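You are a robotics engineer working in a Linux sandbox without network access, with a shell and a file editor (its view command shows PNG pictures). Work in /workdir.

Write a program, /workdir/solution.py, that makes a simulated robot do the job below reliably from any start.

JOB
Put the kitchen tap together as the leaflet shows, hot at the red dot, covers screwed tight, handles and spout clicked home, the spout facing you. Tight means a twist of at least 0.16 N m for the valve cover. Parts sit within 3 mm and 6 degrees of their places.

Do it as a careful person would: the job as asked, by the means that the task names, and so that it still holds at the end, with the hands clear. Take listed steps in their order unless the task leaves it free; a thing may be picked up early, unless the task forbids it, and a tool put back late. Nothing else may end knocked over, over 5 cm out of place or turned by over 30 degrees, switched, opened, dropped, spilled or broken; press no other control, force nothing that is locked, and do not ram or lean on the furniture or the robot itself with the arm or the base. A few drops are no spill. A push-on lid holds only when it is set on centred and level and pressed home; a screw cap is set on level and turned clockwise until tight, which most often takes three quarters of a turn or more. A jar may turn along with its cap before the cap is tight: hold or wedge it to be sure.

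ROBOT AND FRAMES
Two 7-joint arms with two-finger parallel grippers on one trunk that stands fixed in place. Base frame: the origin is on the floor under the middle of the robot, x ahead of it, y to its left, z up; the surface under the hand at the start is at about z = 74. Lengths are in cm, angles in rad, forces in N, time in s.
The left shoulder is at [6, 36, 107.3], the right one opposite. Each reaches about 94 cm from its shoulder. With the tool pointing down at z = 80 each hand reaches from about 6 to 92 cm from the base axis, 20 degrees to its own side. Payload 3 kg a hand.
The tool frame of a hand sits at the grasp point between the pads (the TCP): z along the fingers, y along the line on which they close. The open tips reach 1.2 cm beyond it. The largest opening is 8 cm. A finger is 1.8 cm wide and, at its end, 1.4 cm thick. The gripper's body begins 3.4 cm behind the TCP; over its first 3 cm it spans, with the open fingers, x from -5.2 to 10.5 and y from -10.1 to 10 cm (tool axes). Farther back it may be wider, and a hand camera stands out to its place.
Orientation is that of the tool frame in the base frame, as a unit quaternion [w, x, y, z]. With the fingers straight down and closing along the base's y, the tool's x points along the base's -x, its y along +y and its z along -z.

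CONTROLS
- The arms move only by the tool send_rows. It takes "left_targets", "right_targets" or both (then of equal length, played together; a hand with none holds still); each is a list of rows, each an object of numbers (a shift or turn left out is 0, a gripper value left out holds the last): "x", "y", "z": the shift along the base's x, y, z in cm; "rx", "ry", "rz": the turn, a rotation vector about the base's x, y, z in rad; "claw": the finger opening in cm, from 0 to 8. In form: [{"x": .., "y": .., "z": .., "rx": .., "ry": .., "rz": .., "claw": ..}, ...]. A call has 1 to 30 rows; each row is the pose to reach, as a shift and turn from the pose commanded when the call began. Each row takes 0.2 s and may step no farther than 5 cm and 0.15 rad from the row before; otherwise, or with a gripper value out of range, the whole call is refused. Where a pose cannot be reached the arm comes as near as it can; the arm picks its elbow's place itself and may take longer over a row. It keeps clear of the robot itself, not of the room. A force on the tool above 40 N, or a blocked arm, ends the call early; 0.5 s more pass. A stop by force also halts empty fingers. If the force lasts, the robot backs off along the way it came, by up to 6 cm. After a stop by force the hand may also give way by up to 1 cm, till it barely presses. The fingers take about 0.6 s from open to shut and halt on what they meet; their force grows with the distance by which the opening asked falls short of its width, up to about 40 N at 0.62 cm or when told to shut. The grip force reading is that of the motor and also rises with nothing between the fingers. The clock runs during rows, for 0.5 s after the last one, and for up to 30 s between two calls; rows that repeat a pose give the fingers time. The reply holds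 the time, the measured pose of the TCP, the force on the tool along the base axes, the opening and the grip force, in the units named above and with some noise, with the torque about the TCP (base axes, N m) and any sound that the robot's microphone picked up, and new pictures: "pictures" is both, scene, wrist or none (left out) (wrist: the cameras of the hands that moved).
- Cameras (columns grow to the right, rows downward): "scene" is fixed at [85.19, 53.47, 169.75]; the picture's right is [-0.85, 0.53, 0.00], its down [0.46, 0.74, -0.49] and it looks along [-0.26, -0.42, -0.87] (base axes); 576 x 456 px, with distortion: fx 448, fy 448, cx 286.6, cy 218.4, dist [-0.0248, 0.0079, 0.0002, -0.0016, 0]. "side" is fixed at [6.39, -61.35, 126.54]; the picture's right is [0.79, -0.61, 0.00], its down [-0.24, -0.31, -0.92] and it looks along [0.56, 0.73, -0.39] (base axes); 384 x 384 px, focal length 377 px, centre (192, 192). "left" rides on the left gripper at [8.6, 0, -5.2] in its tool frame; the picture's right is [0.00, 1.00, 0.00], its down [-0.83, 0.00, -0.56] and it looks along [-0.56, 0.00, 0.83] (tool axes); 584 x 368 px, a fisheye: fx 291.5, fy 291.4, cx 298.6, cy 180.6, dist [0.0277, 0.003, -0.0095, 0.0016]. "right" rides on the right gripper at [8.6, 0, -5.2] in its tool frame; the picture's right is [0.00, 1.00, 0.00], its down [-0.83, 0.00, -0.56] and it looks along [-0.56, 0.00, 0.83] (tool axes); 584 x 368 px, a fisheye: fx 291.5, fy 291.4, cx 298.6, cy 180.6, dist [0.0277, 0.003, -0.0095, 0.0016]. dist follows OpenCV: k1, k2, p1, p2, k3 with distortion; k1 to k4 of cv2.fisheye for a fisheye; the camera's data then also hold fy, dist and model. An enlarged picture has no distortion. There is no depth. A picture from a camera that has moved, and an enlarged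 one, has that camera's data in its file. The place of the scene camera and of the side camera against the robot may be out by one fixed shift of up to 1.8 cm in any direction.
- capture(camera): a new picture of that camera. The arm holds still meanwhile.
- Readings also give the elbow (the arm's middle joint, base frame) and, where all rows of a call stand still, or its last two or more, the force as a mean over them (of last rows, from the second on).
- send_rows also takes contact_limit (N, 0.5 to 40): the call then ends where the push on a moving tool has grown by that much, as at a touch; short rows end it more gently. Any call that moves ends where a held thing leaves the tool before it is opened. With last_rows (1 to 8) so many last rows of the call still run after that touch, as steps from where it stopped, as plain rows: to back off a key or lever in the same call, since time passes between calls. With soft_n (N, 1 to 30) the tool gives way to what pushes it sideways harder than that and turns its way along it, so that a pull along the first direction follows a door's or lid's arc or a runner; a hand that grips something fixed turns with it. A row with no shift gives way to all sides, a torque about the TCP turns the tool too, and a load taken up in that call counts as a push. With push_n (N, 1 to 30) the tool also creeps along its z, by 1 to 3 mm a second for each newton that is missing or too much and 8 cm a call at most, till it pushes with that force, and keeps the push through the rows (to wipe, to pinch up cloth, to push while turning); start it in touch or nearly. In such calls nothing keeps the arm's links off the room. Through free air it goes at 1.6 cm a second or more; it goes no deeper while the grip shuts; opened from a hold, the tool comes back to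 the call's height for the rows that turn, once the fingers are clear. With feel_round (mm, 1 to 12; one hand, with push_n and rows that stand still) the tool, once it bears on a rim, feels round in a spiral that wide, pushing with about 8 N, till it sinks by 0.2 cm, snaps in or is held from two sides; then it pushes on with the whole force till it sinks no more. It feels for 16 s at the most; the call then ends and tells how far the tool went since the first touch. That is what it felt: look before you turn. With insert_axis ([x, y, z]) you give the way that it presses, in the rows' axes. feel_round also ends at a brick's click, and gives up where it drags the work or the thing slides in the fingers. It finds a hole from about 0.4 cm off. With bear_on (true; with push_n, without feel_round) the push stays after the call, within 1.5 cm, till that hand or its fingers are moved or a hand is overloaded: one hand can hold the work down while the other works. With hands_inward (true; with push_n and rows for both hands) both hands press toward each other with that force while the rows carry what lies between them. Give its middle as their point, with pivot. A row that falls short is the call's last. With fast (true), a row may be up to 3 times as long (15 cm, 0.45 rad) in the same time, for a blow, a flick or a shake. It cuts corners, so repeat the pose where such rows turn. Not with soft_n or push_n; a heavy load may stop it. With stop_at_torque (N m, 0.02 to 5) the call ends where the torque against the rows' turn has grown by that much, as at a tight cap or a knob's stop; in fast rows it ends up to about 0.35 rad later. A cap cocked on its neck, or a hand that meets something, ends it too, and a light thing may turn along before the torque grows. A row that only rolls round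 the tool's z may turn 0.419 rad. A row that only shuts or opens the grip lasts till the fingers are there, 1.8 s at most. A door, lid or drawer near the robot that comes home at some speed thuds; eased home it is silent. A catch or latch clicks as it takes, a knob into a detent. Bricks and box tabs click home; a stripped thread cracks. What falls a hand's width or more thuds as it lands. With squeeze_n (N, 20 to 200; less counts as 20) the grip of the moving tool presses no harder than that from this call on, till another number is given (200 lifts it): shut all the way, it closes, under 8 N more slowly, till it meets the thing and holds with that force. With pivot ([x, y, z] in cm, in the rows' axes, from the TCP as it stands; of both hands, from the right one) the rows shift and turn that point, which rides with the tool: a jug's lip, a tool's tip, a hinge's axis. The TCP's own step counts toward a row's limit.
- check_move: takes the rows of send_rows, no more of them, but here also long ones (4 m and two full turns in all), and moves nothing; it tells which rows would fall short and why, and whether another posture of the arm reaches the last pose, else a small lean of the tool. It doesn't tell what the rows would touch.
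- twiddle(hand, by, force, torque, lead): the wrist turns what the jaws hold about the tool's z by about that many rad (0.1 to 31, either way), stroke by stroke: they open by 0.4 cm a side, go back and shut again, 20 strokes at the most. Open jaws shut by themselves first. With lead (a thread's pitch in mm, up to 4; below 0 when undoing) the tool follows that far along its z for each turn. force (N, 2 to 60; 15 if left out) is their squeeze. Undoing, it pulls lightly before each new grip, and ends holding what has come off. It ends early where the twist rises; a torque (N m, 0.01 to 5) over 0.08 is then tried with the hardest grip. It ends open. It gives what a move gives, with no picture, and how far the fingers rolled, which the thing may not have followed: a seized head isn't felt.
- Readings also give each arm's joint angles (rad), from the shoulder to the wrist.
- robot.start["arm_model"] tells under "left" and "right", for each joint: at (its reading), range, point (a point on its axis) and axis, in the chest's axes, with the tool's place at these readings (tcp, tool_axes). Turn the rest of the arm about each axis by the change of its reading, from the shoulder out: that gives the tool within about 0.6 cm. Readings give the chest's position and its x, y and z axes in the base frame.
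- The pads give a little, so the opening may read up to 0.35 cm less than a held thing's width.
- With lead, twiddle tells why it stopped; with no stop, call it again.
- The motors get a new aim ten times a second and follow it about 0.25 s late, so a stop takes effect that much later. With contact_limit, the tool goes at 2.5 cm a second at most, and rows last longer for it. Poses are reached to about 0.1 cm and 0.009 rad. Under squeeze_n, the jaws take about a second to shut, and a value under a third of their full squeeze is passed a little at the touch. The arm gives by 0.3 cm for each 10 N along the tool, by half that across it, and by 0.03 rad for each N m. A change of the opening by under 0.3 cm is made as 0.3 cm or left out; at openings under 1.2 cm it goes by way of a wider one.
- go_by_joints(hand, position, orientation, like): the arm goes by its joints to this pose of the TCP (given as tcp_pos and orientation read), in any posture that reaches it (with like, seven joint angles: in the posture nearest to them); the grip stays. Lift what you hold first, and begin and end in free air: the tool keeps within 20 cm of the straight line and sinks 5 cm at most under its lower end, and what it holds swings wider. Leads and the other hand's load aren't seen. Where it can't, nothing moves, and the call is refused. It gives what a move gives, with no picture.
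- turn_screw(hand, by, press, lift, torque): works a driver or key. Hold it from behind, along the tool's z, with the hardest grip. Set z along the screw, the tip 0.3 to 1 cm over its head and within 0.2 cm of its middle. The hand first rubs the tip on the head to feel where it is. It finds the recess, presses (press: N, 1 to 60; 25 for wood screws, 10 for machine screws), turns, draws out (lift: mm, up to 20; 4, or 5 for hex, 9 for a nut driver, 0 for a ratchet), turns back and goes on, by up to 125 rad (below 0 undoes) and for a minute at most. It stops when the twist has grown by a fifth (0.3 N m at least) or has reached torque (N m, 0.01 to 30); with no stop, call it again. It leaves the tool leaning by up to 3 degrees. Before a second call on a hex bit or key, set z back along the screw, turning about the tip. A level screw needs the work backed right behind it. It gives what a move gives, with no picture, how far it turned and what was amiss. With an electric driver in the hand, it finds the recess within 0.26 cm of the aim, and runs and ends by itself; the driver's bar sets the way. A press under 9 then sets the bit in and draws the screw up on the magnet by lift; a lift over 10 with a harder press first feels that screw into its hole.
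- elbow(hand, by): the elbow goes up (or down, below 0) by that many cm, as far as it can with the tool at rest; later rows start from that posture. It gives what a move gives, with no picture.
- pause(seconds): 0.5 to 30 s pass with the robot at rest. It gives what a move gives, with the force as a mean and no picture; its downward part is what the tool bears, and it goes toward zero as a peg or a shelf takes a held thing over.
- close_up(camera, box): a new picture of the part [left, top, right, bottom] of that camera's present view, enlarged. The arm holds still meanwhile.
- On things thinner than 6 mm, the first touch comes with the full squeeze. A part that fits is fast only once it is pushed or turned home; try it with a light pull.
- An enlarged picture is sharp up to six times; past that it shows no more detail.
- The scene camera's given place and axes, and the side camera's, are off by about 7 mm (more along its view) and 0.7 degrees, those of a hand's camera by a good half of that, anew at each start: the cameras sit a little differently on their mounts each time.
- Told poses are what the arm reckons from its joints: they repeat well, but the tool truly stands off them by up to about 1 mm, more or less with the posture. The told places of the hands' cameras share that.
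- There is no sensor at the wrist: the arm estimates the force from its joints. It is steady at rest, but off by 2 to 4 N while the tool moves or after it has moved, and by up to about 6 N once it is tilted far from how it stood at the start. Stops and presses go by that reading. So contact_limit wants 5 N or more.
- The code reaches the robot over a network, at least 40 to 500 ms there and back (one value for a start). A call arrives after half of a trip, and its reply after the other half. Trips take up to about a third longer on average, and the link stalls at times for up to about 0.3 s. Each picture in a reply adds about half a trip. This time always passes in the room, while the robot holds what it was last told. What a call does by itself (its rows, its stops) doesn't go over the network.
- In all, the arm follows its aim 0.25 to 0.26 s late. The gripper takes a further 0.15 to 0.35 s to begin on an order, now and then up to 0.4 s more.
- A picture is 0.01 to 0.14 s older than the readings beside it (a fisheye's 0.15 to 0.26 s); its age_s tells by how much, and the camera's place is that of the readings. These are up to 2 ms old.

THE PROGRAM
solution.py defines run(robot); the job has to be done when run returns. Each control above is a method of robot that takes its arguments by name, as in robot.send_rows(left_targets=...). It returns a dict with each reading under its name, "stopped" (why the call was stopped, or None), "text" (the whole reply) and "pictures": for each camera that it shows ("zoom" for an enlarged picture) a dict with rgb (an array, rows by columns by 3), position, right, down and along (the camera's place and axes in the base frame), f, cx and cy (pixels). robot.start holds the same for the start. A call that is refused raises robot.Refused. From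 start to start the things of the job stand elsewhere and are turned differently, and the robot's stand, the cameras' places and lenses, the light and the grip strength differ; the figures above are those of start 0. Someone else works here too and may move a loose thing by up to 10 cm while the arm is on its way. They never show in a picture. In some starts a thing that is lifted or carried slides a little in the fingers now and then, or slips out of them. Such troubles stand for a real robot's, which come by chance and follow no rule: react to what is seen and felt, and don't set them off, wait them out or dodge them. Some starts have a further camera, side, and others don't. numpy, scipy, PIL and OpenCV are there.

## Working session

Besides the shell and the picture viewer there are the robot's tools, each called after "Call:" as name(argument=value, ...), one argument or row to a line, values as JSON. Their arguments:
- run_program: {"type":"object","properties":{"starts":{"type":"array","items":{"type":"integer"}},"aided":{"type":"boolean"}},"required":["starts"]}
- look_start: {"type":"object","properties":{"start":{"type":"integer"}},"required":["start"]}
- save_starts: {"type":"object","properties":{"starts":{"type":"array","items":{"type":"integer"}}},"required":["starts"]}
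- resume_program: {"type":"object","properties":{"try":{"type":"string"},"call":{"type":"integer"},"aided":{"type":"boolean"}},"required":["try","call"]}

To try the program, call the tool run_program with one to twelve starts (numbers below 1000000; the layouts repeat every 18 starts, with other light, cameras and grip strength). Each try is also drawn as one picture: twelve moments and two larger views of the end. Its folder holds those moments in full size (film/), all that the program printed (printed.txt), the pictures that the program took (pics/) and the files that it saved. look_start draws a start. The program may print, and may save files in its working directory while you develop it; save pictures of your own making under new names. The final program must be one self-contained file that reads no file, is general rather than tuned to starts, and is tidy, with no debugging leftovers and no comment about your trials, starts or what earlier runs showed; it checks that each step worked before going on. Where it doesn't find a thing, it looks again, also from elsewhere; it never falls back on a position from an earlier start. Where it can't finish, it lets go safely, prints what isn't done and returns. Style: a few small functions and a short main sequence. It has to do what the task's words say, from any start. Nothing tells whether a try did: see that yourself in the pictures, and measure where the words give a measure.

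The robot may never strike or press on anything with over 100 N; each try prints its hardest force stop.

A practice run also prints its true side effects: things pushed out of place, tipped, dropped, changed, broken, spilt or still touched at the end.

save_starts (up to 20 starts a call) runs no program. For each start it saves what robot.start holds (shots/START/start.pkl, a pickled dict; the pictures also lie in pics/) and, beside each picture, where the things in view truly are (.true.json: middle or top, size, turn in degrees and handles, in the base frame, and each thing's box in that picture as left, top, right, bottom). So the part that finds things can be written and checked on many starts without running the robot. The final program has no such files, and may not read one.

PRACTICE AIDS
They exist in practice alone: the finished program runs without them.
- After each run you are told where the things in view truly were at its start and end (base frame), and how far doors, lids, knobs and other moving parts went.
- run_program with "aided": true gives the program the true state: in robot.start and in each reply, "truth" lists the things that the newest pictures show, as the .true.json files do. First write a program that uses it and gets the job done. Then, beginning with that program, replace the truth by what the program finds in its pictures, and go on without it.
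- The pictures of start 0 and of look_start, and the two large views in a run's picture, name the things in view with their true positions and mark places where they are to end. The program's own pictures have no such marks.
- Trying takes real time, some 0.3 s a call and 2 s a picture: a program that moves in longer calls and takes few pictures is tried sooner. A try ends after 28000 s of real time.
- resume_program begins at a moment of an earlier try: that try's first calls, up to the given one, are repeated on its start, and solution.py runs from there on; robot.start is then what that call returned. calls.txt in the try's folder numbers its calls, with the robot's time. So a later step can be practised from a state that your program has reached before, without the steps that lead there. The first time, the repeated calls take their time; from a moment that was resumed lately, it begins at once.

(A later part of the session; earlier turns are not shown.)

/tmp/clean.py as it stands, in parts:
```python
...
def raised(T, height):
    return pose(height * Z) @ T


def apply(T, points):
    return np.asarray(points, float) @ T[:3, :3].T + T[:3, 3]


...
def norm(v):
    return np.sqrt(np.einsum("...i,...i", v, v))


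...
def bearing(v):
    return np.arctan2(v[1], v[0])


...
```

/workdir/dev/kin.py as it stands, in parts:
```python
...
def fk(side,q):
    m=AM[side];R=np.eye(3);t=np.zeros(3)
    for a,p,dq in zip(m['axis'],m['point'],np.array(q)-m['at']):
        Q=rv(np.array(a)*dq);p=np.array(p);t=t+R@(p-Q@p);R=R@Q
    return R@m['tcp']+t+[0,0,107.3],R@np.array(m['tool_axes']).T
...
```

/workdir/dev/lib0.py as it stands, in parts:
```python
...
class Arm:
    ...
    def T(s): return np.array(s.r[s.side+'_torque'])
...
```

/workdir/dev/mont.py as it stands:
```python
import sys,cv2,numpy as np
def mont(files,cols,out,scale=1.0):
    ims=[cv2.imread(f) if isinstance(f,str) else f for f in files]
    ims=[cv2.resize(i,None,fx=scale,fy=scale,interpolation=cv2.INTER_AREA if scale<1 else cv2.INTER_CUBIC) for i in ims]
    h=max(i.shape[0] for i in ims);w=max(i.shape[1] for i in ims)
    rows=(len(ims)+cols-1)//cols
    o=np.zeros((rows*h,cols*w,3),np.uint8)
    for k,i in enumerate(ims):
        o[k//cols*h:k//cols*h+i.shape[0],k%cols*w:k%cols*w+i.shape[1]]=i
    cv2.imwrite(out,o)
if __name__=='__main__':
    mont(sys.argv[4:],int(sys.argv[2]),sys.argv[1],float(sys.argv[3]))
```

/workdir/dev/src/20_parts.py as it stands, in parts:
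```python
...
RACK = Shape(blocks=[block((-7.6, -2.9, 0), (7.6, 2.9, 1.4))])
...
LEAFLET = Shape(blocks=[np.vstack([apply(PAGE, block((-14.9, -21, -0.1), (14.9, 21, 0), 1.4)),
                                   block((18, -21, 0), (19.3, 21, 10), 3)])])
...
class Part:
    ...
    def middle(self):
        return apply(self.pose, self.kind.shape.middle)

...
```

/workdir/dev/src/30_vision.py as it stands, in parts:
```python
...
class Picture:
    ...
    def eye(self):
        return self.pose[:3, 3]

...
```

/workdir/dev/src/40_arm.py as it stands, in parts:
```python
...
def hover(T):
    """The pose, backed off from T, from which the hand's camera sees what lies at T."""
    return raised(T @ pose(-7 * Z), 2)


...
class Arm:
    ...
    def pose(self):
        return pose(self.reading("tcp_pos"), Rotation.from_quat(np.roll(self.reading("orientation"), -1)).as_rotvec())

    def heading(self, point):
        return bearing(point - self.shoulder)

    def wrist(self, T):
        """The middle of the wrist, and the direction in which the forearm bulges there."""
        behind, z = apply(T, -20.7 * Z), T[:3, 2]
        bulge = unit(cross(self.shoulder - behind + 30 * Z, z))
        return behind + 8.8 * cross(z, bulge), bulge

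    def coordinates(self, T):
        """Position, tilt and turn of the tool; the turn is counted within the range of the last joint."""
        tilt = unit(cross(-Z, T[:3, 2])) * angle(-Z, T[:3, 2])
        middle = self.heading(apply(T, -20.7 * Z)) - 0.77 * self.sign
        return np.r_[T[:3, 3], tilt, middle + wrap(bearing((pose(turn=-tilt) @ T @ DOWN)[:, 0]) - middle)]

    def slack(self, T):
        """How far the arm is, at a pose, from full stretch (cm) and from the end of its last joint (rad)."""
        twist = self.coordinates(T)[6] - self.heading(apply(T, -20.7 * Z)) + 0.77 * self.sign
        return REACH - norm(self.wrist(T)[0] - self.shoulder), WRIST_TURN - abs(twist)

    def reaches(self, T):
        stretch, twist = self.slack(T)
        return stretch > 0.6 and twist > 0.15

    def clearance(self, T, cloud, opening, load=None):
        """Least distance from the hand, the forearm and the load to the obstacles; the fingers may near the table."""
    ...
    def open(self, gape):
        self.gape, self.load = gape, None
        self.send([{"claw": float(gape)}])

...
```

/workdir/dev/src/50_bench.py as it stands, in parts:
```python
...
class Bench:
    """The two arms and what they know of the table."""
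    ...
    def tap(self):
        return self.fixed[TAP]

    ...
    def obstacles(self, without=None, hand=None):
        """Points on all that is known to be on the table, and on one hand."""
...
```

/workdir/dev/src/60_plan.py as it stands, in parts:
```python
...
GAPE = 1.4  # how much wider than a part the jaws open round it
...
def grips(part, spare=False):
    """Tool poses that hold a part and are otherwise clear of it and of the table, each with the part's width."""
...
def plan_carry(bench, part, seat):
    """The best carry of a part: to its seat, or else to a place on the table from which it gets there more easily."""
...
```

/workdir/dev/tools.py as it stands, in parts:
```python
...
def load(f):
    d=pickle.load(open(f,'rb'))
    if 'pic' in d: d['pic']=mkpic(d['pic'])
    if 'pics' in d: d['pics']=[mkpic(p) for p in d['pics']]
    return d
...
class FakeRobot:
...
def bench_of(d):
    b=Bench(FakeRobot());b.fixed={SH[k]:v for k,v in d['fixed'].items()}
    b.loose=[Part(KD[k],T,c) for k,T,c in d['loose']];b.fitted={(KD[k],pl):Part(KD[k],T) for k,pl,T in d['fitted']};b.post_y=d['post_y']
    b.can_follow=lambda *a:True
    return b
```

```bash
cd /workdir; python3 - <<'E'
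import json
for r,lo,hi in (('047_start76',322,350),('047_start69',290,330),('047_start73',425,450)):
  print(r)
  for l in open(f'runs/{r}/joints.txt'):
    n,s,p,e,q=json.loads(l)
    if lo<=n<=hi: print(n,s[0],[round(x) for x in p],[round(x) for x in e],[round(x,2) for x in q])
E
tail -12 runs/047_start69/log.txt | cut -c1-200; tail -12 runs/047_start73/log.txt | cut -c1-200; tail -1 runs/047_start69/calls.txt runs/047_start73/calls.txt
```

```text
047_start76
323 r [80, -40, 80] [38, -43, 112] [-0.3, 1.18, 0.3, 0.94, 0.09, 1.29, -2.19]
325 r [79, -39, 76] [38, -43, 111] [-0.29, 1.22, 0.3, 0.98, 0.09, 1.22, -2.19]
326 r [79, -39, 76] [38, -43, 111] [-0.29, 1.22, 0.3, 0.98, 0.08, 1.22, -2.19]
327 r [80, -41, 84] [37, -43, 113] [-0.31, 1.15, 0.3, 0.87, 0.08, 1.39, -2.17]
328 r [80, -41, 102] [37, -42, 115] [-0.28, 1.09, 0.33, 0.52, 0.08, 1.78, -2.08]
330 r [80, -41, 103] [37, -42, 115] [-0.28, 1.1, 0.34, 0.48, 0.07, 1.81, -2.08]
331 r [35, -4, 90] [11, -30, 139] [-0.04, -0.03, 0.87, 2.6, 0.05, 0.56, -0.95]
332 r [35, -4, 83] [20, -30, 136] [0.04, 0.26, 0.72, 2.58, -0.45, 0.4, -0.58]
333 r [35, -4, 81] [22, -29, 135] [0.11, 0.33, 0.62, 2.57, -0.57, 0.36, -0.5]
334 r [35, -4, 81] [22, -29, 135] [0.11, 0.33, 0.62, 2.57, -0.57, 0.36, -0.5]
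335 r [35, -4, 90] [11, -30, 139] [-0.09, -0.02, 0.93, 2.6, 0.02, 0.55, -0.92]
336 r [34, -6, 97] [6, -29, 139] [-0.12, -0.18, 0.94, 2.43, 0.15, 1.12, -0.12]
340 r [34, -6, 97] [6, -29, 139] [-0.12, -0.18, 0.94, 2.43, 0.15, 1.12, -0.12]
341 r [36, -6, 84] [18, -31, 137] [-0.13, 0.21, 0.93, 2.66, 1.11, 0.2, -2.02]
344 r [36, -6, 80] [25, -32, 134] [-0.13, 0.45, 0.93, 2.61, 1.16, 0.01, -2.17]
346 r [36, -4, 76] [31, -32, 128] [-0.12, 0.72, 0.94, 2.52, 1.13, -0.2, -2.22]
347 r [36, -4, 76] [31, -32, 128] [-0.12, 0.72, 0.94, 2.52, 1.13, -0.21, -2.22]
348 r [36, -7, 84] [18, -31, 137] [-0.13, 0.2, 0.92, 2.67, 1.15, 0.21, -2.04]
349 r [57, -6, 109] [13, -33, 139] [-0.38, -0.03, 0.76, 2.19, 1.08, 0.86, -0.39]
350 r [74, -6, 103] [30, -38, 129] [-0.29, 0.62, 0.68, 1.68, 1.11, 0.77, 0.71]
047_start69
290 r [64, 8, 102] [27, -30, 132] [0.05, 0.5, 0.65, 1.84, 1.1, 0.35, -2.14]
291 r [64, 8, 101] [27, -30, 131] [0.04, 0.52, 0.67, 1.84, 1.14, 0.32, -2.2]
292 r [64, 8, 97] [29, -30, 130] [0.03, 0.59, 0.7, 1.83, 1.19, 0.27, -2.3]
293 r [64, 8, 97] [29, -30, 130] [0.02, 0.6, 0.71, 1.83, 1.19, 0.27, -2.31]
294 r [64, 8, 97] [29, -30, 130] [0.02, 0.6, 0.71, 1.83, 1.19, 0.27, -2.31]
295 r [62, 3, 103] [23, -33, 135] [-0.12, 0.36, 0.73, 1.99, 1.21, 0.41, -2.26]
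296 l [38, 50, 108] [-7, 37, 137] [-0.08, -0.67, -0.3, 2.64, -0.2, 1.15, -0.24]
297 r [49, 1, 114] [11, -31, 139] [0.15, -0.04, 0.55, 1.96, 0.01, 1.11, -0.01]
299 r [64, 14, 101] [30, -19, 121] [0.48, 0.92, 0.49, 0.89, -0.4, 1.46, -0.38]
301 r [64, 14, 108] [30, -16, 118] [0.62, 1.0, 0.33, 0.5, -0.29, 1.7, -0.46]
302 r [62, -2, 101] [23, -29, 134] [0.25, 0.35, 0.33, 1.81, -0.1, 0.9, -0.2]
304 r [38, -50, 108] [-6, -33, 137] [-0.29, -0.64, -0.11, 2.65, -0.07, 1.13, -0.34]
047_start73
425 r [70, -37, 76] [37, -39, 118] [-0.07, 0.97, -0.13, 1.41, 0.7, 1.29, 0.6]
426 r [72, -41, 83] [36, -41, 120] [-0.12, 0.92, -0.15, 1.3, 0.65, 1.45, 0.65]
427 r [70, -21, 109] [23, -36, 135] [-0.09, 0.3, 0.15, 1.74, 0.81, 1.17, -0.81]
428 r [69, -7, 103] [24, -33, 134] [0.02, 0.35, 0.35, 1.9, 1.21, 0.65, -2.37]
429 l [60, 4, 104] [17, 30, 138] [0.57, 0.14, -0.04, 2.07, 0.13, 0.65, -0.34]
432 l [66, 7, 104] [21, 30, 135] [0.4, 0.28, 0.0, 1.84, 0.31, 0.86, -1.07]
435 r [69, -7, 102] [24, -33, 134] [0.02, 0.36, 0.35, 1.92, 1.22, 0.63, -2.31]
436 r [69, -7, 100] [25, -33, 134] [0.02, 0.38, 0.35, 1.91, 1.22, 0.63, -2.33]
437 r [69, -7, 97] [26, -33, 132] [0.02, 0.44, 0.36, 1.91, 1.26, 0.6, -2.4]
438 r [69, -7, 97] [27, -33, 132] [0.01, 0.46, 0.36, 1.91, 1.26, 0.61, -2.41]
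439 r [69, -7, 97] [27, -33, 132] [0.01, 0.45, 0.36, 1.9, 1.25, 0.61, -2.4]
440 r [68, -13, 103] [22, -34, 136] [-0.07, 0.26, 0.33, 2.01, 1.21, 0.73, -2.35]
441 l [38, 50, 108] [-7, 36, 137] [-0.16, -0.65, -0.23, 2.64, -0.15, 1.14, -0.28]
442 r [53, -12, 114] [8, -33, 140] [0.05, -0.18, 0.41, 2.1, 0.08, 1.09, -0.06]
444 r [69, 1, 101] [33, -23, 121] [0.35, 0.9, 0.38, 0.84, -0.28, 1.63, 0.1]
446 r [69, 1, 107] [33, -21, 118] [0.44, 1.0, 0.31, 0.49, -0.25, 1.86, 0.06]
447 r [69, 1, 107] [33, -20, 117] [0.45, 1.02, 0.31, 0.44, -0.26, 1.89, 0.05]
448 r [67, -16, 101] [23, -35, 135] [-0.16, 0.32, 0.5, 1.88, -0.13, 0.89, -0.46]
450 r [38, -50, 108] [-4, -29, 137] [-0.55, -0.64, 0.13, 2.65, 0.09, 1.13, -0.48]
   fit 129 <genexpr> handle 0.53 [64.47 16.47 86.93  0.   90.66]
   fit 130 <genexpr> handle 0.35 [ 64.48  16.49  86.97   0.   116.14]
  seen handle True (-0.07, 1)
Trying again: the right arm fell short.
   fit 131 <genexpr> handle 0.73 [64.46  1.47 87.02  0.    0.49]
   fit 132 <genexpr> handle 0.73 [64.46  1.47 87.02  0.    0.53]
   fit 133 <genexpr> handle 0.73 [64.46  1.47 87.02  0.    0.51]
   fit 134 <genexpr> handle 0.73 [64.46  1.47 87.02  0.    0.5 ]
   fit 135 <genexpr> handle 0.66 [64.46  1.47 87.    0.    0.9 ]
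  seen handle True (0.02, 1)
The tap is together.
cpu 58
   fit 171 <genexpr> handle 0.76 [69.5   1.49 87.04  0.    0.85]
  seen handle True (0.04, 0)
Trying again: the right arm fell short.
Trying again: the right arm fell short.
   fit 172 <genexpr> handle 0.65 [ 69.44 -13.48  87.     0.    90.69]
   fit 173 <genexpr> handle 0.66 [ 69.44 -13.48  86.99   0.    90.71]
   fit 174 <genexpr> handle 0.67 [ 69.45 -13.47  86.95   0.    91.17]
   fit 175 <genexpr> handle 0.66 [ 69.44 -13.48  86.99   0.    90.7 ]
   fit 176 <genexpr> handle 0.66 [ 69.44 -13.48  87.     0.    90.64]
  seen handle True (-0.05, 0)
The tap is together.
cpu 117tail: option used in invalid context -- 1
```

```bash
cd /workdir; sed -n 12,50p runs/047_start76/log.txt | cut -c1-260 | awk 'NR<8 || NR>30'; ls runs/047_start76/*noplan* runs/047_start65/*noplan*; grep -n "PLAN\|NUDGE\|Trying" runs/047_start65/log.txt | cut -c1-160 | tail -22
```

```text
   recognise 6 1.09 handle hot [ 56.37 -19.87  74.     0.    81.02] cpu 2.4
   recognise 7 1.04 valve hot [ 86.35 -15.29  74.     0.   -10.  ] cpu 2.5
   recognise 8 1.01 valve cold [84.7  -4.25 74.    0.   30.47] cpu 1.9
   recognise 9 0.92 handle cold [ 50.98 -37.98  74.     0.   -11.6 ] cpu 2.3
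   recognise 10 0.53 spout  [  77.4   -23.05   75.25   90.   -176.68] cpu 0.8
   recognise 11 0.58 spout  [  77.43  -23.18   75.25   90.   -176.47] cpu 0.7
  loose [('bush', '', 55.8, -6.6), ('cover', '', 71.5, 23.6), ('cover', '', 81.0, 25.5), ('handle', 'hot', 56.4, -19.9), ('valve', 'hot', 86.4, -15.3), ('valve', 'cold', 84.7, -4.2), ('handle', 'cold', 51.0, -38.0), ('spout', '', 84.0, -32.8)]
  # 103 check_m None right hand would fall short: row 5, 6, 7, 8 (row 5: joint 7 at its end (1 is at the shoulder); short by 0.6 cm and 0.942 rad; another postur
  # 104 check_m None right hand would fall short: row 5, 6, 7, 8, 9 (row 5: joint 7 at its end (1 is at the shoulder); short by 0.6 cm and 1.012 rad; another pos
  # 105 check_m None right hand would fall short: row 5, 6, 7, 8, 9, 10 (row 5: joint 7 at its end (1 is at the shoulder); short by 0.6 cm and 1.012 rad; another
  # 106 check_m None right hand would fall short: row 5, 6, 7, 8, 9 (row 5: joint 7 at its end (1 is at the shoulder); short by 0.6 cm and 0.942 rad; another pos
  # 107 check_m None right hand would fall short: row 5, 6, 7, 8, 9, 10 (row 5: joint 7 at its end (1 is at the shoulder); short by 0.6 cm and 0.942 rad; another
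PLAN #107 valve cold [84.7 -4.2 74.   0. ] None cpu 5.4
NUDGE None
PLAN #107 valve cold [84.7 -4.2 74.   0. ] None cpu 0.0
Trying again: no way is found to bring the valve to its place.
runs/047_start65/092_noplan.pkl
runs/047_start65/093_noplan.pkl
runs/047_start65/095_noplan.pkl
runs/047_start65/096_noplan.pkl
runs/047_start65/098_noplan.pkl
runs/047_start65/099_noplan.pkl
runs/047_start65/101_noplan.pkl
runs/047_start65/102_noplan.pkl
runs/047_start65/104_noplan.pkl
runs/047_start65/105_noplan.pkl
runs/047_start65/107_noplan.pkl
runs/047_start65/108_noplan.pkl
runs/047_start65/110_noplan.pkl
runs/047_start65/111_noplan.pkl
runs/047_start76/029_noplan.pkl
runs/047_start76/030_noplan.pkl
142:PLAN #240 bush  [84.5 16.9 74.   0. ] None cpu 0.0
143:Trying again: no way is found to bring the bush to its place.
145:PLAN #247 bush  [84.6 16.9 74.   0. ] None cpu 4.2
146:NUDGE None
147:PLAN #247 bush  [84.6 16.9 74.   0. ] None cpu 0.0
148:Trying again: no way is found to bring the bush to its place.
150:PLAN #254 bush  [84.5 16.9 74.   0. ] None cpu 3.8
151:NUDGE None
152:PLAN #254 bush  [84.5 16.9 74.   0. ] None cpu 0.0
153:Trying again: no way is found to bring the bush to its place.
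155:PLAN #261 bush  [84.5 16.9 74.   0. ] None cpu 4.6
156:NUDGE None
157:PLAN #261 bush  [84.5 16.9 74.   0. ] None cpu 0.0
158:Trying again: no way is found to bring the bush to its place.
160:PLAN #268 bush  [84.6 16.9 74.   0. ] None cpu 4.1
161:NUDGE None
162:PLAN #268 bush  [84.6 16.9 74.   0. ] None cpu 0.0
163:Trying again: no way is found to bring the bush to its place.
165:PLAN #275 bush  [84.5 16.9 74.   0. ] None cpu 3.9
166:NUDGE None
167:PLAN #275 bush  [84.5 16.9 74.   0. ] None cpu 0.0
168:Trying again: no way is found to bring the bush to its place.
```

```bash
cd /workdir/dev; cat > t30.py <<'E'
from tools import *
import kin
arms={a.side:a for a in Bench(FakeRobot()).arms}
rows=[]
for f in glob.glob('/workdir/runs/04*/joints.txt'):
    for l in open(f):
        n,s,p,e,q=json.loads(l)
        pp,R=kin.fk(s,q);T=np.eye(4);T[:3,:3]=R;T[:3,3]=p
        a=arms[s];c=a.coordinates(T)
        tw=c[6]-a.heading(apply(T,-20.7*Z))+0.77*a.sign
        d4=np.sqrt(32.66**2+39.28**2+2*32.66*39.28*np.cos(q[3]-.467))
        rows.append((a.sign,norm(a.wrist(T)[0]-a.shoulder),d4,tw,q[6],norm(c[3:6]),q[3],q[4],q[5],q[2]))
r=np.array(rows);print(len(r))
e=r[:,1]-r[:,2]
for lo,hi in ((0,26),(26,30),(30,40),(40,60),(60,68),(68,80)):
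    m=(r[:,2]>lo)&(r[:,2]<=hi);print(lo,hi,m.sum(),np.percentile(e[m],[0,5,50,95,100]))
for sg in (1,-1):
  for lo,hi in ((0,.15),(.15,.5),(.5,.9),(.9,2)):
    m=(r[:,0]==sg)&(r[:,5]>=lo)&(r[:,5]<hi)
    print(sg,lo,hi,m.sum(),np.percentile((r[:,3]+r[:,4]+.785)[m],[0,5,50,95,100]))
print(np.percentile(r[:,6:],[0,.5,5,50,95,99.5,100],axis=0))
E
python3 t30.py
```

```text
2490
0 26 7 [-4.26 -4.2  -0.65 -0.29 -0.19]
26 30 8 [-11.8  -10.44  -0.14   0.04   0.05]
30 40 370 [-17.28 -17.18  -0.12   0.02   0.06]
40 60 1118 [-2.75 -1.55 -0.07  0.04  0.8 ]
60 68 803 [-0.83 -0.41 -0.05  0.04  0.13]
68 80 184 [-0.57 -0.23 -0.03  0.06  0.1 ]
1 0 0.15 1147 [-5.84 -0.65  0.54  1.9   4.03]
1 0.15 0.5 225 [-3.13 -2.79  1.31  3.5   3.66]
1 0.5 0.9 23 [-2.86 -2.85 -0.17  2.    2.  ]Traceback (most recent call last):
  File "/workdir/dev/t30.py", line 20, in <module>
    print(sg,lo,hi,m.sum(),np.percentile((r[:,3]+r[:,4]+.785)[m],[0,5,50,95,100]))
                           ~~~~~~~~~~~~~^^^^^^^^^^^^^^^^^^^^^^^^^^^^^^^^^^^^^^^^^
    return _quantile_unchecked(
        a, q, axis, out, overwrite_input, method, keepdims, weights)
    return _ureduce(a,
                    func=_quantile_ureduce_func,
    ...<5 lines>...
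                    overwrite_input=overwrite_input,
                    method=method)
    r = func(a, **kwargs)
    result = _quantile(arr,
                       quantiles=q,
    ...<2 lines>...
                       out=out,
                       weights=wgt)
    slices_having_nans = np.isnan(arr[-1, ...])
                                  ~~~^^^^^^^^^
IndexError: index -1 is out of bounds for axis 0 with size 0
```

```bash
cd /workdir/dev; sed -i 's/(r\[:,3\]+r\[:,4\]+.785)\[m\]/np.r_[(r[:,3]+r[:,4]+.785)[m],0]/' t30.py; sed -i "s/glob.glob('\/workdir\/runs\/04\*\/joints.txt')/[g for g in glob.glob('\/workdir\/runs\/04*\/joints.txt') if 'start70' not in g]/" t30.py; cat >> t30.py <<'E'
print(np.corrcoef(r[:,3],r[:,4]))
for sg in (1,-1):
  for lo,hi in ((0,.15),(.15,.5),(.5,.9),(.9,2)):
    m=(r[:,0]==sg)&(r[:,5]>=lo)&(r[:,5]<hi)
    if m.any(): print(sg,lo,hi,m.sum(),np.percentile((r[:,3]+r[:,4])[m],[0,5,50,95,100]),np.percentile((r[:,3]-r[:,4])[m],[0,5,50,95,100]))
E
python3 t30.py; grep check_m ../runs/047_start76/log.txt | cut -c20-130 | sort | uniq -c | sort -rn | head -8; grep -n "" ../runs/047_start76/log.txt | sed -n 17,20p | cut -c1-200
```

```text
2256
      4 e right hand would fall short: row 5, 6, 7, 8 (row 5: joint 7 at its end (1 is at the shoulder); short by 0.6 c
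      2 e right hand would fall short: row 5, 6, 7, 8, 9, 10 (row 5: joint 7 at its end (1 is at the shoulder); short b
      2 e right hand would fall short: row 5, 6, 7, 8, 9 (row 5: joint 7 at its end (1 is at the shoulder); short by 0.
17:   recognise 11 0.58 spout  [  77.43  -23.18   75.25   90.   -176.47] cpu 0.7
18:  loose [('bush', '', 55.8, -6.6), ('cover', '', 71.5, 23.6), ('cover', '', 81.0, 25.5), ('handle', 'hot', 56.4, -19.9), ('valve', 'hot', 86.4, -15.3), ('valve', 'cold', 84.7, -4.2), ('handle', 'co
19:PLAN #76 valve hot [ 86.4 -15.3  74.    0. ] ('right', 2.2, array([ 86.1, -15.4,  77.5,   0.1,  -0.2,   0.3]), array([74.4,  1.4, 85.9,  0.3,  0. ,  1.6]), 0) cpu 0.2
20:   fit 14 check_place valve 0.86 [ 86.15 -15.28  74.     0.   -10.27]Traceback (most recent call last):
  File "/workdir/dev/t30.py", line 16, in <module>
    m=(r[:,2]>lo)&(r[:,2]<=hi);print(lo,hi,m.sum(),np.percentile(e[m],[0,5,50,95,100]))
                                                   ~~~~~~~~~~~~~^^^^^^^^^^^^^^^^^^^^^^
    return _quantile_unchecked(
        a, q, axis, out, overwrite_input, method, keepdims, weights)
    return _ureduce(a,
                    func=_quantile_ureduce_func,
    ...<5 lines>...
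                    overwrite_input=overwrite_input,
                    method=method)
    r = func(a, **kwargs)
    result = _quantile(arr,
                       quantiles=q,
    ...<2 lines>...
                       out=out,
                       weights=wgt)
    slices_having_nans = np.isnan(arr[-1, ...])
                                  ~~~^^^^^^^^^
IndexError: index -1 is out of bounds for axis 0 with size 0
```

```bash
cd /workdir/dev; sed -i 's/np.percentile(e\[m\],/np.percentile(np.r_[e[m],0],/' t30.py; python3 t30.py; sed -n 20,42p ../runs/047_start76/log.txt | cut -c1-150;  grep -n check_m ../runs/047_start76/calls.txt | head -20
```

```text
2256
0 26 0 [0. 0. 0. 0. 0.]
26 30 3 [-0.   -0.    0.02  0.04  0.05]
30 40 302 [-4.6  -0.82 -0.1   0.02  0.06]
40 60 1071 [-2.75 -1.58 -0.07  0.04  0.8 ]
60 68 712 [-0.83 -0.41 -0.05  0.04  0.13]
68 80 168 [-0.34 -0.22 -0.03  0.06  0.1 ]
1 0 0.15 1107 [-5.84 -0.65  0.53  1.84  4.03]
1 0.15 0.5 208 [-3.13 -2.2   1.33  3.5   3.66]
1 0.5 0.9 12 [-0.17 -0.07  1.58  2.    2.  ]
1 0.9 2 0 [0. 0. 0. 0. 0.]
-1 0 0.15 603 [-0.37 -0.17  0.07  0.27  0.64]
-1 0.15 0.5 135 [-1.17 -0.2   0.08  0.34  0.41]
-1 0.5 0.9 98 [-0.86 -0.72 -0.22  0.68  1.13]
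-1 0.9 2 93 [-1.25 -1.11 -0.92 -0.61  0.  ]
[[ 0.44 -1.28 -0.54 -0.58]
 [ 0.77 -0.85  0.09 -0.38]
 [ 1.05 -0.53  0.35 -0.23]
 [ 1.77 -0.11  0.91  0.23]
 [ 2.64  0.73  1.41  0.69]
 [ 2.66  1.43  1.76  2.15]
 [ 2.82  1.54  1.89  2.52]]
[[ 1.   -0.05]
 [-0.05  1.  ]]
1 0 0.15 1107 [-6.63 -1.43 -0.25  1.06  3.25] [0.2  0.45 0.68 0.88 6.65]
1 0.15 0.5 208 [-3.92 -3.09  0.55  2.71  2.87] [0.36 0.47 0.78 0.95 0.97]
1 0.5 0.9 12 [-0.95 -0.17  0.79  1.21  1.21] [0.66 0.67 0.67 1.   1.32]
-1 0 0.15 603 [-1.16 -0.95 -0.72 -0.51 -0.14] [-5.1  -1.31 -0.09  1.52  3.47]
-1 0.15 0.5 135 [-1.96 -0.99 -0.7  -0.45 -0.38] [-2.8  -0.97 -0.75  3.86  4.47]
-1 0.5 0.9 98 [-1.65 -1.51 -1.01 -0.11  0.34] [-2.87 -2.81 -2.38  2.87  3.01]
-1 0.9 2 93 [-2.04 -1.9  -1.7  -1.45 -1.06] [-2.96 -2.88  2.92  3.25  3.34]
   fit 14 check_place valve 0.86 [ 86.15 -15.28  74.     0.   -10.27]
   fit 15 check_place valve 0.82 [ 86.16 -15.24  74.     0.   -10.51]
   fit 16 check_load valve 0.94 [74.41 -0.24 91.2   0.27 60.89]
   fit 17 check_load valve 0.95 [74.41 -0.24 91.2   0.24 60.65]
   load True 2.19 [-0.02  0.02  0.01] [-0. -0. -0.] true-fit None
   fit 18 socket_shift POST 1.06 [74.5   1.44 74.    0.    0.5 ]
  shift [ 0.12 -0.15  0.  ]
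  push 8 left 0.05 off [-0.05  0.07] F [2.0, 2.6, -1.7] False
   fit 19 <genexpr> VALVE_HEAD 0.26 [74.38  1.54 82.5   0.   78.39]
   fit 20 <genexpr> VALVE_HEAD 0.22 [74.36  1.58 82.54  0.   85.33]
   fit 21 <genexpr> VALVE_HEAD 0.49 [74.4   1.45 82.54  0.   76.76]
   fit 22 <genexpr> VALVE_HEAD 0.22 [74.36  1.61 82.47  0.   26.71]
   fit 23 <genexpr> VALVE_HEAD 0.21 [74.36  1.61 82.47  0.   86.74]
   fit 24 <genexpr> VALVE_HEAD 0.86 [74.4   1.51 82.63  0.   60.39]
   fit 25 <genexpr> VALVE_HEAD 0.86 [74.4   1.51 82.64  0.   60.37]
   fit 26 <genexpr> VALVE_HEAD 0.86 [74.4   1.51 82.64  0.   60.39]
   fit 27 <genexpr> VALVE_HEAD 0.86 [74.4   1.51 82.64  0.   60.41]
   fit 28 <genexpr> VALVE_HEAD 0.86 [74.4   1.51 82.63  0.   60.41]
  seen valve True (0.17, 0)
  # 100 check_m None right hand would fall short: row 5, 6, 7, 8 (row 5: joint 7 at its end (1 is at the shoulder); short by 0.6 cm and 1.012 rad; ano
  # 101 check_m None right hand would fall short: row 5, 6, 7, 8 (row 5: joint 7 at its end (1 is at the shoulder); short by 0.6 cm and 1.012 rad; ano
  # 102 check_m None right hand would fall short: row 5, 6, 7, 8 (row 5: joint 7 at its end (1 is at the shoulder); short by 0.6 cm and 0.942 rad; ano
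  # 103 check_m None right hand would fall short: row 5, 6, 7, 8 (row 5: joint 7 at its end (1 is at the shoulder); short by 0.6 cm and 0.942 rad; ano
76:76 128.7 s check_move
100:100 171.8 s check_move
101:101 172.0 s check_move
102:102 172.2 s check_move
103:103 172.4 s check_move
104:104 177.4 s check_move
105:105 177.7 s check_move
106:106 177.9 s check_move
107:107 178.1 s check_move
118:118 198.9 s check_move
138:138 243.3 s check_move
160:160 287.5 s check_move
180:180 324.9 s check_move
191:191 431.1 s check_move
212:212 471.5 s check_move
224:224 581.9 s check_move
242:242 612.8 s check_move
265:265 656.0 s check_move
288:288 703.6 s check_move
309:309 743.3 s check_move
```

```bash
cd /workdir/dev; cat > t31.py <<'E'
from tools import *
d=load('/workdir/runs/047_start76/029_noplan.pkl');b=bench_of(d)
part=[p for p in b.loose if np.allclose(p.pose,d['part'][1])][0]
def cf(arm,stops):
    print(arm.side,[ (arm.coordinates(T).round(2)[[0,1,2,3,4,6]].tolist(),np.round(arm.slack(T),2).tolist()) for T in (stops[1],stops[-1])]);return False
b.can_follow=cf
plan_carry(b,part,d['args'][0])
print(b.tap[:3,3],b.fixed[LEAFLET][:3,3])
E
python3 t31.py; grep -A0 "^\[9[6-9]," ../runs/047_start76/joints.txt; grep "^\[1[12][0-9]," ../runs/047_start76/joints.txt
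```

```text
right [([84.53, -4.25, 79.67, 0.0, -0.35, 3.15], [1.23, 0.9]), ([44.96, 9.13, 79.67, -0.34, -0.09, 1.83], [16.19, 2.75])]
right [([84.53, -4.25, 79.67, 0.0, -0.35, 3.15], [1.23, 0.9]), ([45.0, 9.14, 79.67, -0.35, 0.0, 1.57], [14.86, 2.73])]
right [([84.48, -4.25, 79.65, 0.0, -0.44, 3.15], [2.29, 0.91]), ([44.95, 9.17, 79.65, -0.42, -0.11, 1.83], [14.92, 2.77])]
right [([84.48, -4.25, 79.65, 0.0, -0.44, 3.15], [2.29, 0.91]), ([45.0, 9.18, 79.65, -0.44, 0.0, 1.57], [13.26, 2.72])]
right [([84.53, -4.25, 79.67, 0.0, -0.35, 3.15], [1.23, 0.9]), ([44.85, 9.05, 79.67, -0.17, -0.3, 2.62], [21.27, 1.99])]
right [([84.53, -4.25, 79.67, 0.0, -0.35, 3.15], [1.23, 0.9]), ([44.84, 9.01, 79.67, -0.09, -0.34, 2.88], [22.89, 1.72])]
right [([84.48, -4.25, 79.65, 0.0, -0.44, 3.15], [2.29, 0.91]), ([44.82, 9.07, 79.65, -0.22, -0.38, 2.62], [21.19, 2.02])]
right [([84.48, -4.25, 79.65, 0.0, -0.44, 3.15], [2.29, 0.91]), ([44.8, 9.02, 79.65, -0.11, -0.42, 2.88], [23.16, 1.75])]
[74.442 -5.908 74.   ] [95.374 -5.6   74.   ]
[96, "right", [71.49, 0.05, 97.92], [28.19, -22.8, 127.3], [0.56, 0.656, -0.079, 1.379, 0.058, 1.004, -0.033]]
[98, "right", [71.23, 2.59, 98.03], [27.79, -19.8, 125.41], [0.707, 0.731, -0.227, 1.258, 0.089, 1.096, 0.801]]
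[110, "right", [68.18, 1.3, 97.08], [32.39, -19.81, 117.7], [0.564, 0.991, -0.052, 0.747, 0.038, 1.703, -0.016]]
[113, "right", [68.19, 4.29, 97.1], [31.02, -21.09, 122.02], [0.567, 0.85, -0.103, 1.03, 0.34, 1.428, 0.972]]
[115, "right", [70.74, 0.05, 97.08], [30.41, -20.3, 122.21], [0.571, 0.841, 0.003, 1.04, -0.257, 1.408, -1.004]]
[119, "right", [70.74, 0.06, 97.07], [30.41, -20.3, 122.21], [0.571, 0.841, 0.003, 1.04, -0.257, 1.408, -1.004]]
[120, "right", [82.02, -4.23, 88.25], [35.21, -26.29, 118.08], [0.255, 0.984, 0.244, 1.152, -0.489, 0.738, -2.47]]
[123, "right", [82.89, -4.31, 83.92], [36.21, -25.8, 114.69], [0.265, 1.094, 0.23, 1.063, -0.497, 0.714, -2.473]]
[125, "right", [84.39, -4.38, 79.68], [36.71, -25.1, 109.19], [0.286, 1.264, 0.225, 0.857, -0.487, 0.74, -2.512]]
[126, "right", [84.39, -4.37, 79.68], [36.71, -25.1, 109.19], [0.286, 1.264, 0.225, 0.857, -0.487, 0.74, -2.512]]
[127, "right", [81.93, -4.41, 88.16], [35.2, -26.49, 118.31], [0.248, 0.979, 0.25, 1.164, -0.496, 0.735, -2.464]]
[128, "right", [44.37, 11.52, 88.3], [21.3, -18.21, 130.01], [0.794, 0.55, 0.188, 1.772, -0.408, 1.098, -0.63]]
```

```bash
cd /workdir/dev; grep -n "loose\|bush" ../runs/047_start65/log.txt | cut -c1-330 | head -8; cat > t32.py <<'E'
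from tools import *
d=load('/workdir/runs/047_start65/092_noplan.pkl');b=bench_of(d)
part=[p for p in b.loose if np.allclose(p.pose,d['part'][1])][0]
print(b.tap[:3,3],bearing(b.tap[:3,0]),b.fixed[LEAFLET][:3,3],b.post_y,part.pose[:3,3],[(p.kind.name,p.middle.round(1)) for p in b.loose], b.fixed[RACK][:3,3])
cloud=b.obstacles(without=part);out=[]
for arm in b.arms:
  for T,w in grips(part,True):
    if arm.reaches(T) and arm.reaches(raised(T,4.5)):
        out.append((arm.clearance(T,cloud,w+GAPE),arm.side,arm.coordinates(T).round(2),np.round(arm.slack(T),1),w,[round(arm.clearance(P,cloud,w+GAPE),2) for P in (raised(T, 3), T @ pose(-3.5 * Z), hover(T))],arm.reaches(hover(T))))
out.sort(key=lambda o:-o[0])
for o in out[:10]: print(o)
E
python3 t32.py
```

```text
16:   recognise 10 1.41 bush  [86.34 24.38 74.    0.   -9.14] cpu 2.4
17:  loose [('valve', 'hot', 63.9, 29.1), ('handle', 'hot', 58.0, -3.6), ('valve', 'cold', 53.5, 7.2), ('spout', '', 81.9, -15.8), ('cover', '', 75.0, 39.2), ('cover', '', 82.8, 45.8), ('handle', 'cold', 65.9, -14.2), ('bush', '', 86.3, 24.4)]
130:PLAN #222 bush  [86.3 24.4 74.   0. ] ('left', 3.3, array([86.2, 24.5, 77.1, -0.2, -0.2, -0.9]), array([51. ,  0.1, 77.1, -0.3, -0.1, -1.3]), 0) cpu 1.4
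131:   fit 89 check_place bush 1.22 [ 86.34  24.38  74.     0.   -16.02]
132:   fit 90 check_place bush 0.04 [88.22 23.84 74.    0.   -9.09]
133:Trying again: the bush is not where it was.
134:   recognise 91 1.25 bush  [84.49 16.94 74.    0.   -4.59] cpu 1.9
135:PLAN #233 bush  [84.5 16.9 74.   0. ] None cpu 3.4
[74.482  8.987 74.   ] -0.0042559354810022465 [92.798 13.996 74.   ] {'hot': np.float64(7.5), 'cold': np.float64(-7.5), 'middle': 0.0} [84.49  16.938 74.   ] [('spout', array([ 81.9, -15.8,  75.2])), ('bush', array([84.5, 17. , 75.4]))] [77.596 30.198 74.   ]
(np.float64(0.09920435590734034), 'left', array([84.44, 16.96, 77.1 , -0.03, -0.08,  0.  , -3.48]), array([1. , 0.4]), 3.3, [np.float64(0.74), np.float64(0.75), np.float64(1.08)], np.True_)
(np.float64(0.06987775703509125), 'left', array([84.44, 16.96, 77.1 , -0.03, -0.08,  0.  , -0.34]), array([1. , 2.2]), 3.3, [np.float64(0.07), np.float64(0.07), np.float64(0.0)], np.True_)
(np.float64(0.0515852294505601), 'left', array([84.44, 16.91, 77.1 ,  0.04, -0.08,  0.  , -2.7 ]), array([0.6, 1.2]), 3.3, [np.float64(0.82), np.float64(0.81), np.float64(0.94)], np.True_)
(np.float64(0.023067627980053018), 'left', array([84.43, 16.94, 77.1 , -0.01, -0.09,  0.  , -3.22]), array([1. , 0.7]), 3.3, [np.float64(1.26), np.float64(0.73), np.float64(0.87)], np.True_)
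(np.float64(0.005651185998772235), 'left', array([84.43, 16.93, 77.1 ,  0.02, -0.09,  0.  , -2.96]), array([0.8, 0.9]), 3.3, [np.float64(1.29), np.float64(0.76), np.float64(0.9)], np.True_)
(np.float64(0.0), 'left', array([84.42, 17.3 , 76.98, -0.6 , -0.11,  0.  , -1.39]), array([2.3, 2.3]), 3.3, [np.float64(0.0), np.float64(0.0), np.float64(0.38)], np.True_)
(np.float64(0.0), 'left', array([84.43, 17.26, 77.01, -0.51, -0.09,  0.  , -1.39]), array([2.1, 2.4]), 3.3, [np.float64(0.0), np.float64(0.0), np.float64(0.0)], np.True_)
(np.float64(0.0), 'left', array([84.44, 17.21, 77.04, -0.43, -0.08,  0.  , -1.39]), array([1.8, 2.4]), 3.3, [np.float64(0.0), np.float64(0.0), np.float64(0.0)], np.True_)
(np.float64(0.0), 'left', array([84.45, 17.16, 77.06, -0.34, -0.06,  0.  , -1.39]), array([1.5, 2.4]), 3.3, [np.float64(0.0), np.float64(0.0), np.float64(0.0)], np.True_)
(np.float64(0.0), 'left', array([84.46, 17.1 , 77.08, -0.26, -0.05,  0.  , -1.39]), array([1.1, 2.4]), 3.3, [np.float64(0.0), np.float64(0.0), np.float64(0.0)], np.True_)
```

```bash
cd /workdir; ls runs/047_start65 | grep -v pkl; ls runs/047_start65/film; sed -n 1,250p dev/src/30_vision.py
```

```text
calls.txt
film
film.png
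joints.txt
log.txt
pics
printed.txt
solution.py
00_0s.png
01_26s.png
02_51s.png
03_84s.png
04_116s.png
05_147s.png
06_178s.png
07_226s.png
08_359s.png
09_511s.png
10_607s.png
11_715s.png
# ---------------------------------------------------------------- pictures

FINGER_ROW = 245  # below this row a hand's camera sees its own fingers


class Picture:
    """A picture with its lens and the camera's pose (x right, y down, z along)."""

    def __init__(self, data, mount=np.eye(4)):
        self.rgb, self.fisheye = data["rgb"], data.get("model") == "fisheye"
        self.focal = np.array([data["f"], data.get("fy", data["f"])])
        self.centre, self.dist = np.array([data["cx"], data["cy"]]), data.get("dist")
        self.told = pose(data["position"])
        self.told[:3, :3] = np.column_stack([data["right"], data["down"], data["along"]])
        self.pose = self.told @ mount
        self.smooth = cv2.GaussianBlur(self.rgb.astype(np.float32), (0, 0), 1.0)
        self.fields = {}

    @property
    def eye(self):
        return self.pose[:3, 3]

    def bend(self, off_axis):
        return 1 + sum(k * off_axis ** (2 * i + 2) for i, k in enumerate(self.dist))

    def project(self, points):
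        p = (points - self.eye) @ self.pose[:3, :3]
        if not self.fisheye:
            return self.centre + self.focal * p[..., :2] / np.maximum(p[..., 2:], 1.0)
        off_axis = np.minimum(np.arctan2(norm(p[..., :2]), p[..., 2]), 1.5)[..., None]
        return self.centre + self.focal * unit(p[..., :2]) * off_axis * self.bend(off_axis)

    def meet(self, pixel, point, normal=Z):
        """Where the ray through a pixel meets a plane."""
        q = (np.asarray(pixel, float) - self.centre) / self.focal
        if self.fisheye:
            off_axis = bent = norm(q)[..., None]
            for _ in range(6):
                off_axis = bent / self.bend(off_axis)
            q = unit(q) * np.tan(np.minimum(off_axis, 1.5))
        ray = np.concatenate([q, np.ones_like(q[..., :1])], axis=-1) @ self.pose[:3, :3].T
        return self.eye + ray * ((point - self.eye) @ normal / (ray @ normal))[..., None]

    def scale(self, point):
        """Pixels per cm at a point."""
        return self.focal[0] / max(norm(point - self.eye) if self.fisheye else (point - self.eye) @ self.pose[:3, 2], 1)

    def shows(self, pixels, border=2):
        return np.all((pixels > border) & (pixels < np.array(self.rgb.shape[1::-1]) - border), axis=-1)

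    def colours(self, pixels):
        pixels = pixels.reshape(-1, *pixels.shape[-2:]).astype(np.float32)
        return cv2.remap(self.smooth, pixels, None, cv2.INTER_LINEAR, borderMode=cv2.BORDER_REPLICATE)

    @cached_property
    def tint(self):
        """How blue rather than red each pixel is, whatever its brightness."""
        return np.log((self.smooth[..., 2] + 12) / (self.smooth[..., 0] + 12))

    def ground(self):
        """The point of the table's plane that each pixel looks at."""
        return self.meet(np.dstack(np.indices(self.tint.shape)[::-1]), TABLE * Z)

    def things(self, table_tint):
        """Mask of the pixels that differ in tint from the bare table round them, or glare."""
        light = self.smooth.sum(2)
        glare = light > 1.7 * np.median(light)
        bare = ((np.abs(self.tint - table_tint) < 0.2) & ~glare).astype(np.float32)
        total, weight = (cv2.blur(cv2.blur(a, (41, 41)), (41, 41)) for a in (self.tint * bare, bare))
        return glare | (np.abs(self.tint - (total + 0.01 * table_tint) / (weight + 0.01)) > 0.14)

    def mask(self, shape, T, margin=0.0):
        """Mask of the pixels that a thing covers, grown by a margin."""
        mask, width = np.zeros(self.tint.shape, np.uint8), round(2 * margin * self.scale(apply(T, shape.middle)))
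        for piece in shape.pieces:
            hull = cv2.convexHull(np.round(self.project(apply(T, piece))).astype(np.int32))
            cv2.fillConvexPoly(mask, hull, 1)
            cv2.polylines(mask, [hull], True, 1, max(1, width))
        return mask > 0

    def trace(self, T, points, tangents):
        """Pixels and unit normals of an outline."""
        pixels = self.project(apply(T, points))
        along = unit(self.project(apply(T, points + 0.01 * tangents)) - pixels)
        return pixels, along[:, ::-1] * [1, -1]

    def edge_field(self, shrink):
        """Edge directions (doubled angles, of length about 1) in the picture shrunk by a factor."""
        if shrink not in self.fields:
            small = cv2.GaussianBlur(self.rgb.astype(np.float32), (0, 0), 0.7 * shrink)[::shrink, ::shrink]
            gy, gx = np.gradient(small, axis=(0, 1))
            energy = (gx * gx + gy * gy).sum(2)
            doubled = np.dstack([(gx * gx - gy * gy).sum(2), 2 * (gx * gy).sum(2)])
            usual = 0.6 * energy + 0.4 * cv2.GaussianBlur(energy, (0, 0), 2.0) + 6 * np.median(energy) + 4
            self.fields[shrink] = np.pad(doubled / usual[..., None], ((1, 1), (1, 1), (0, 0)))
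        return self.fields[shrink]

    def nearest_edges(self, pixels, normals, reach):
        """The clearest edge within reach pixels along each normal, and whether there is one."""
        steps = np.arange(-reach - 1, reach + 1.1, 0.5)
        profile = self.colours(pixels[:, None] + normals[:, None] * steps[:, None])
        slope, steps = norm(profile[:, 2:] - profile[:, :-2]), steps[1:-1]
        best = np.argmax((slope * (1 - 0.7 * (steps / (reach + 1)) ** 2))[:, 1:-1], axis=1) + 1
        before, peak, after = (slope[np.arange(len(best)), best + k] for k in (-1, 0, 1))
        between = np.clip(0.5 * (before - after) / np.minimum(before - 2 * peak + after, -1e-6), -1, 1)
        return pixels + normals * (steps[best] + 0.5 * between)[:, None], self.shows(pixels, reach) & (peak > 3)


# ---------------------------------------------------------------- fitting shapes to pictures

def agreement(picture, shape, T, cell, reach=0.0):
    """How well a thing's outline lies on edges (up to about 1), at its best shift within reach, and that shift."""
    scale = picture.scale(apply(T, shape.middle))
    shrink = max(1, round(scale * cell))
    edges, steps = picture.edge_field(shrink), int(np.ceil(reach * scale / shrink))
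    pixels, normals = picture.trace(T, *shape.outline(T, picture.eye))
    doubled = np.column_stack([normals[:, 0] ** 2 - normals[:, 1] ** 2, 2 * normals[:, 0] * normals[:, 1]])
    cells = np.round(pixels / shrink).astype(int)[:, :, None] + np.arange(-steps, steps + 1) + 1
    columns, rows = np.clip(cells[:, 0], 0, edges.shape[1] - 1), np.clip(cells[:, 1], 0, edges.shape[0] - 1)
    scores = np.einsum("nijk,nk->ij", edges[rows[:, :, None], columns[:, None, :]], doubled) / len(pixels)
    return scores.max(), (np.array(np.unravel_index(scores.argmax(), scores.shape))[::-1] - steps) * shrink


def search(picture, shape, guesses, reach, normal=Z, cell=0.08):
    """The guesses, each shifted by up to reach in a plane to where it suits the picture, best first."""
    found = []
    for T in guesses:
        middle = apply(T, shape.middle)
        score, shift = agreement(picture, shape, T, cell, reach)
        found.append((score, pose(picture.meet(picture.project(middle) + shift, middle, normal) - middle) @ T))
    return [T for _, T in sorted(found, key=lambda item: -item[0])]


def refine(pictures, shape, T, spread, axes=np.eye(4), reaches=(0.16, 0.08, 0.04, 0.03)):
    """Score and pose near T at which the outline lies on edges. spread: three shifts and three turns along axes."""
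    pivot = axes.copy()
    pivot[:3, 3] = apply(T, shape.middle)
    rest, spread, x = inv(pivot) @ T, np.array(spread, float), np.zeros(6)

    def moved(x):
        return pivot @ pose(*(x * spread).reshape(2, 3)) @ rest

    def misses(x):
        rows = np.concatenate([((picture.project(apply(moved(x), points)) - edges) * normals).sum(1)
                               for picture, points, edges, normals in targets])
        return np.r_[np.sign(rows) * np.sqrt(np.log1p(rows ** 2)), x]

    for reach in reaches:
        targets = []
        for picture in pictures:
            points, tangents = shape.outline(T, picture.eye)
            pixels, normals = picture.trace(T, points, tangents)
            width = max(2, round(reach * picture.scale(pivot[:3, 3])))
            edges, valid = picture.nearest_edges(pixels, normals, width)
            targets.append((picture, points[valid], edges[valid], normals[valid] / (0.3 * width)))
        x = least_squares(misses, x, max_nfev=8).x
        T = moved(x)
    return float(np.mean([agreement(picture, shape, T, 0.035)[0] for picture in pictures])), T


def place_outline(views, frame, size, poses):
    """Score and pose on the table at which a rectangle has things inside it and bare table round it."""
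    def scores(poses, gap):
        inner, outer = (apply(frame, np.vstack([line(a, b, 2.5)[0] for a, b in rectangle(*(np.array(size) + g))]))
                        for g in (-gap, gap))
        total = 0
        for points, sign in ((inner, 1), (outer[outer[:, 2] < 8], -1)):
            points = np.einsum("pij,nj->pni", poses[:, :3, :3], points) + poses[:, None, :3, 3]
            seen = things = 0
            for picture, mask in views:
                pixels = picture.project(points)
                valid = picture.shows(pixels) & (pixels[..., 1] < FINGER_ROW)
                columns, rows = np.moveaxis(np.round(pixels).astype(int) * valid[..., None], -1, 0)
                seen, things = seen + valid, things + mask[rows, columns] * valid
            total = total + sign * ((things + 0.05) / (seen + 0.1)).mean(1)
        return total

    best = poses[scores(poses, 1.6).argmax()]
    for step in (0.6, 0.2):
        poses = np.array([best @ pose((i * step, j * step, 0), 0.05 * k * step * Z)
                          for i, j, k in product(range(-4, 5), repeat=3)])
        best = poses[(scores(poses, 1.2) + scores(poses, 0.7) + scores(poses, 0.3)).argmax()]
    return scores(best[None], 1.6)[0], best


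def overlap(picture, things, shape, T):
    """How well a thing at T accounts for the pixels that are not table (0 to 1)."""
    inside, near = picture.mask(shape, T, 0.1), picture.mask(shape, T, 0.9)
    covered = (things & inside).sum()
    return covered / max((things & near).sum(), 1) * min(1, covered / (0.45 * max(inside.sum(), 1)))


def colour_of(picture, kind, T):
    """Whether a part is hot (red) or cold (blue), if that shows."""
    if not kind.marks:
        return ""
    points = np.array([apply(spin(a), [r, 0, z]) for r, z in kind.marks for a in turns(24)])
    hidden = np.any([rod.hides(points, apply(inv(T), picture.eye)) for rod in kind.shape.rods], axis=0)
    red, green, blue = picture.colours(picture.project(apply(T, points)))[0].T + 12
    hot, cold = (~hidden & (red > 1.6 * green)).sum(), (~hidden & (blue > 1.1 * red)).sum()
    return "" if max(hot, cold) < 6 else "hot" if hot > cold else "cold"


def by_knurl(picture, T):
    """The pose of a cover seen from the side, its foot being the end that the knurl lies nearer to."""
    facing = bearing(apply(inv(T), picture.eye))
    arcs = [[apply(spin(facing + a), [1.9, 0, z]) for a in np.linspace(-0.7, 0.7, 60)] for z in (0.6, 2.0)]
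    foot, top = np.median(norm(np.diff(picture.colours(picture.project(apply(T, arcs))), n=2, axis=1)), axis=1)
    return T @ pose(2 * COVER.shape.middle, np.pi * X) if top > 2.5 * foot else T


ON_TABLE = (0.3, 0.3, 0, 0, 0, 0.1)


def settle(picture, things, kind, T, reach):
    """Score (about 1 if it is there) and pose of a part that rests on the table within reach of T."""
    middle, cell = pose(apply(T, kind.shape.middle)), max(0.08, 0.02 * kind.shape.radius)
    guesses = [middle @ spin(a) @ inv(middle) @ T for a in np.linspace(-0.16, 0.16, 9)]
    T = search(picture, kind.shape, guesses, reach, cell=cell)[0]
    score, T = refine([picture], kind.shape, T, ON_TABLE, reaches=(2 * cell, cell, 0.04, 0.03))
    if kind is COVER and abs(T[2, 2]) < 0.5:
        T = by_knurl(picture, T)
    return score * overlap(picture, things, kind.shape, T) / kind.clarity, T


def recognise(picture, things, pixel, kinds, reach):
    """Score and part, of the given kinds, that suit the picture best near a pixel."""
    found = []
    for kind, rest in ((kind, rest) for kind in kinds for rest in kind.rests):
        guesses, coarse = [], max(0.12, 0.035 * kind.shape.radius)
        for T in kind.on_table(*rest):
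            middle = apply(T, kind.shape.middle)
            guesses.append(pose(picture.meet(pixel, middle) - middle) @ T)
        for T in search(picture, kind.shape, guesses, reach, cell=coarse)[:2]:
            score, T = settle(picture, things, kind, T, 3 * coarse)
            found.append((score, Part(kind, T, colour_of(picture, kind, T))))
    return max(found, key=lambda item: item[0])


def find_by_outline(pictures, kind, spots):
    """Score and pose of a part that rests near one of some spots, going by its edges in several pictures."""
    resting, found = [T for rest in kind.rests for T in kind.on_table(*rest)], []
    for picture, spot in product(pictures, spots):
        guesses = [pose(spot - np.r_[apply(T, kind.shape.middle)[:2], TABLE]) @ T for T in resting]
        found += search(picture, kind.shape, guesses, 3, cell=0.15)[:3]
    found.sort(key=lambda T: -sum(agreement(picture, kind.shape, T, 0.1, 0.3)[0] for picture in pictures))
    fits = [refine(pictures, kind.shape, T, [0.3] * 3 + [0.1] * 3, reaches=(0.3, 0.2, 0.12, 0.06)) for T in found[:8]]
    return max(fits, key=lambda fit: fit[0])
```

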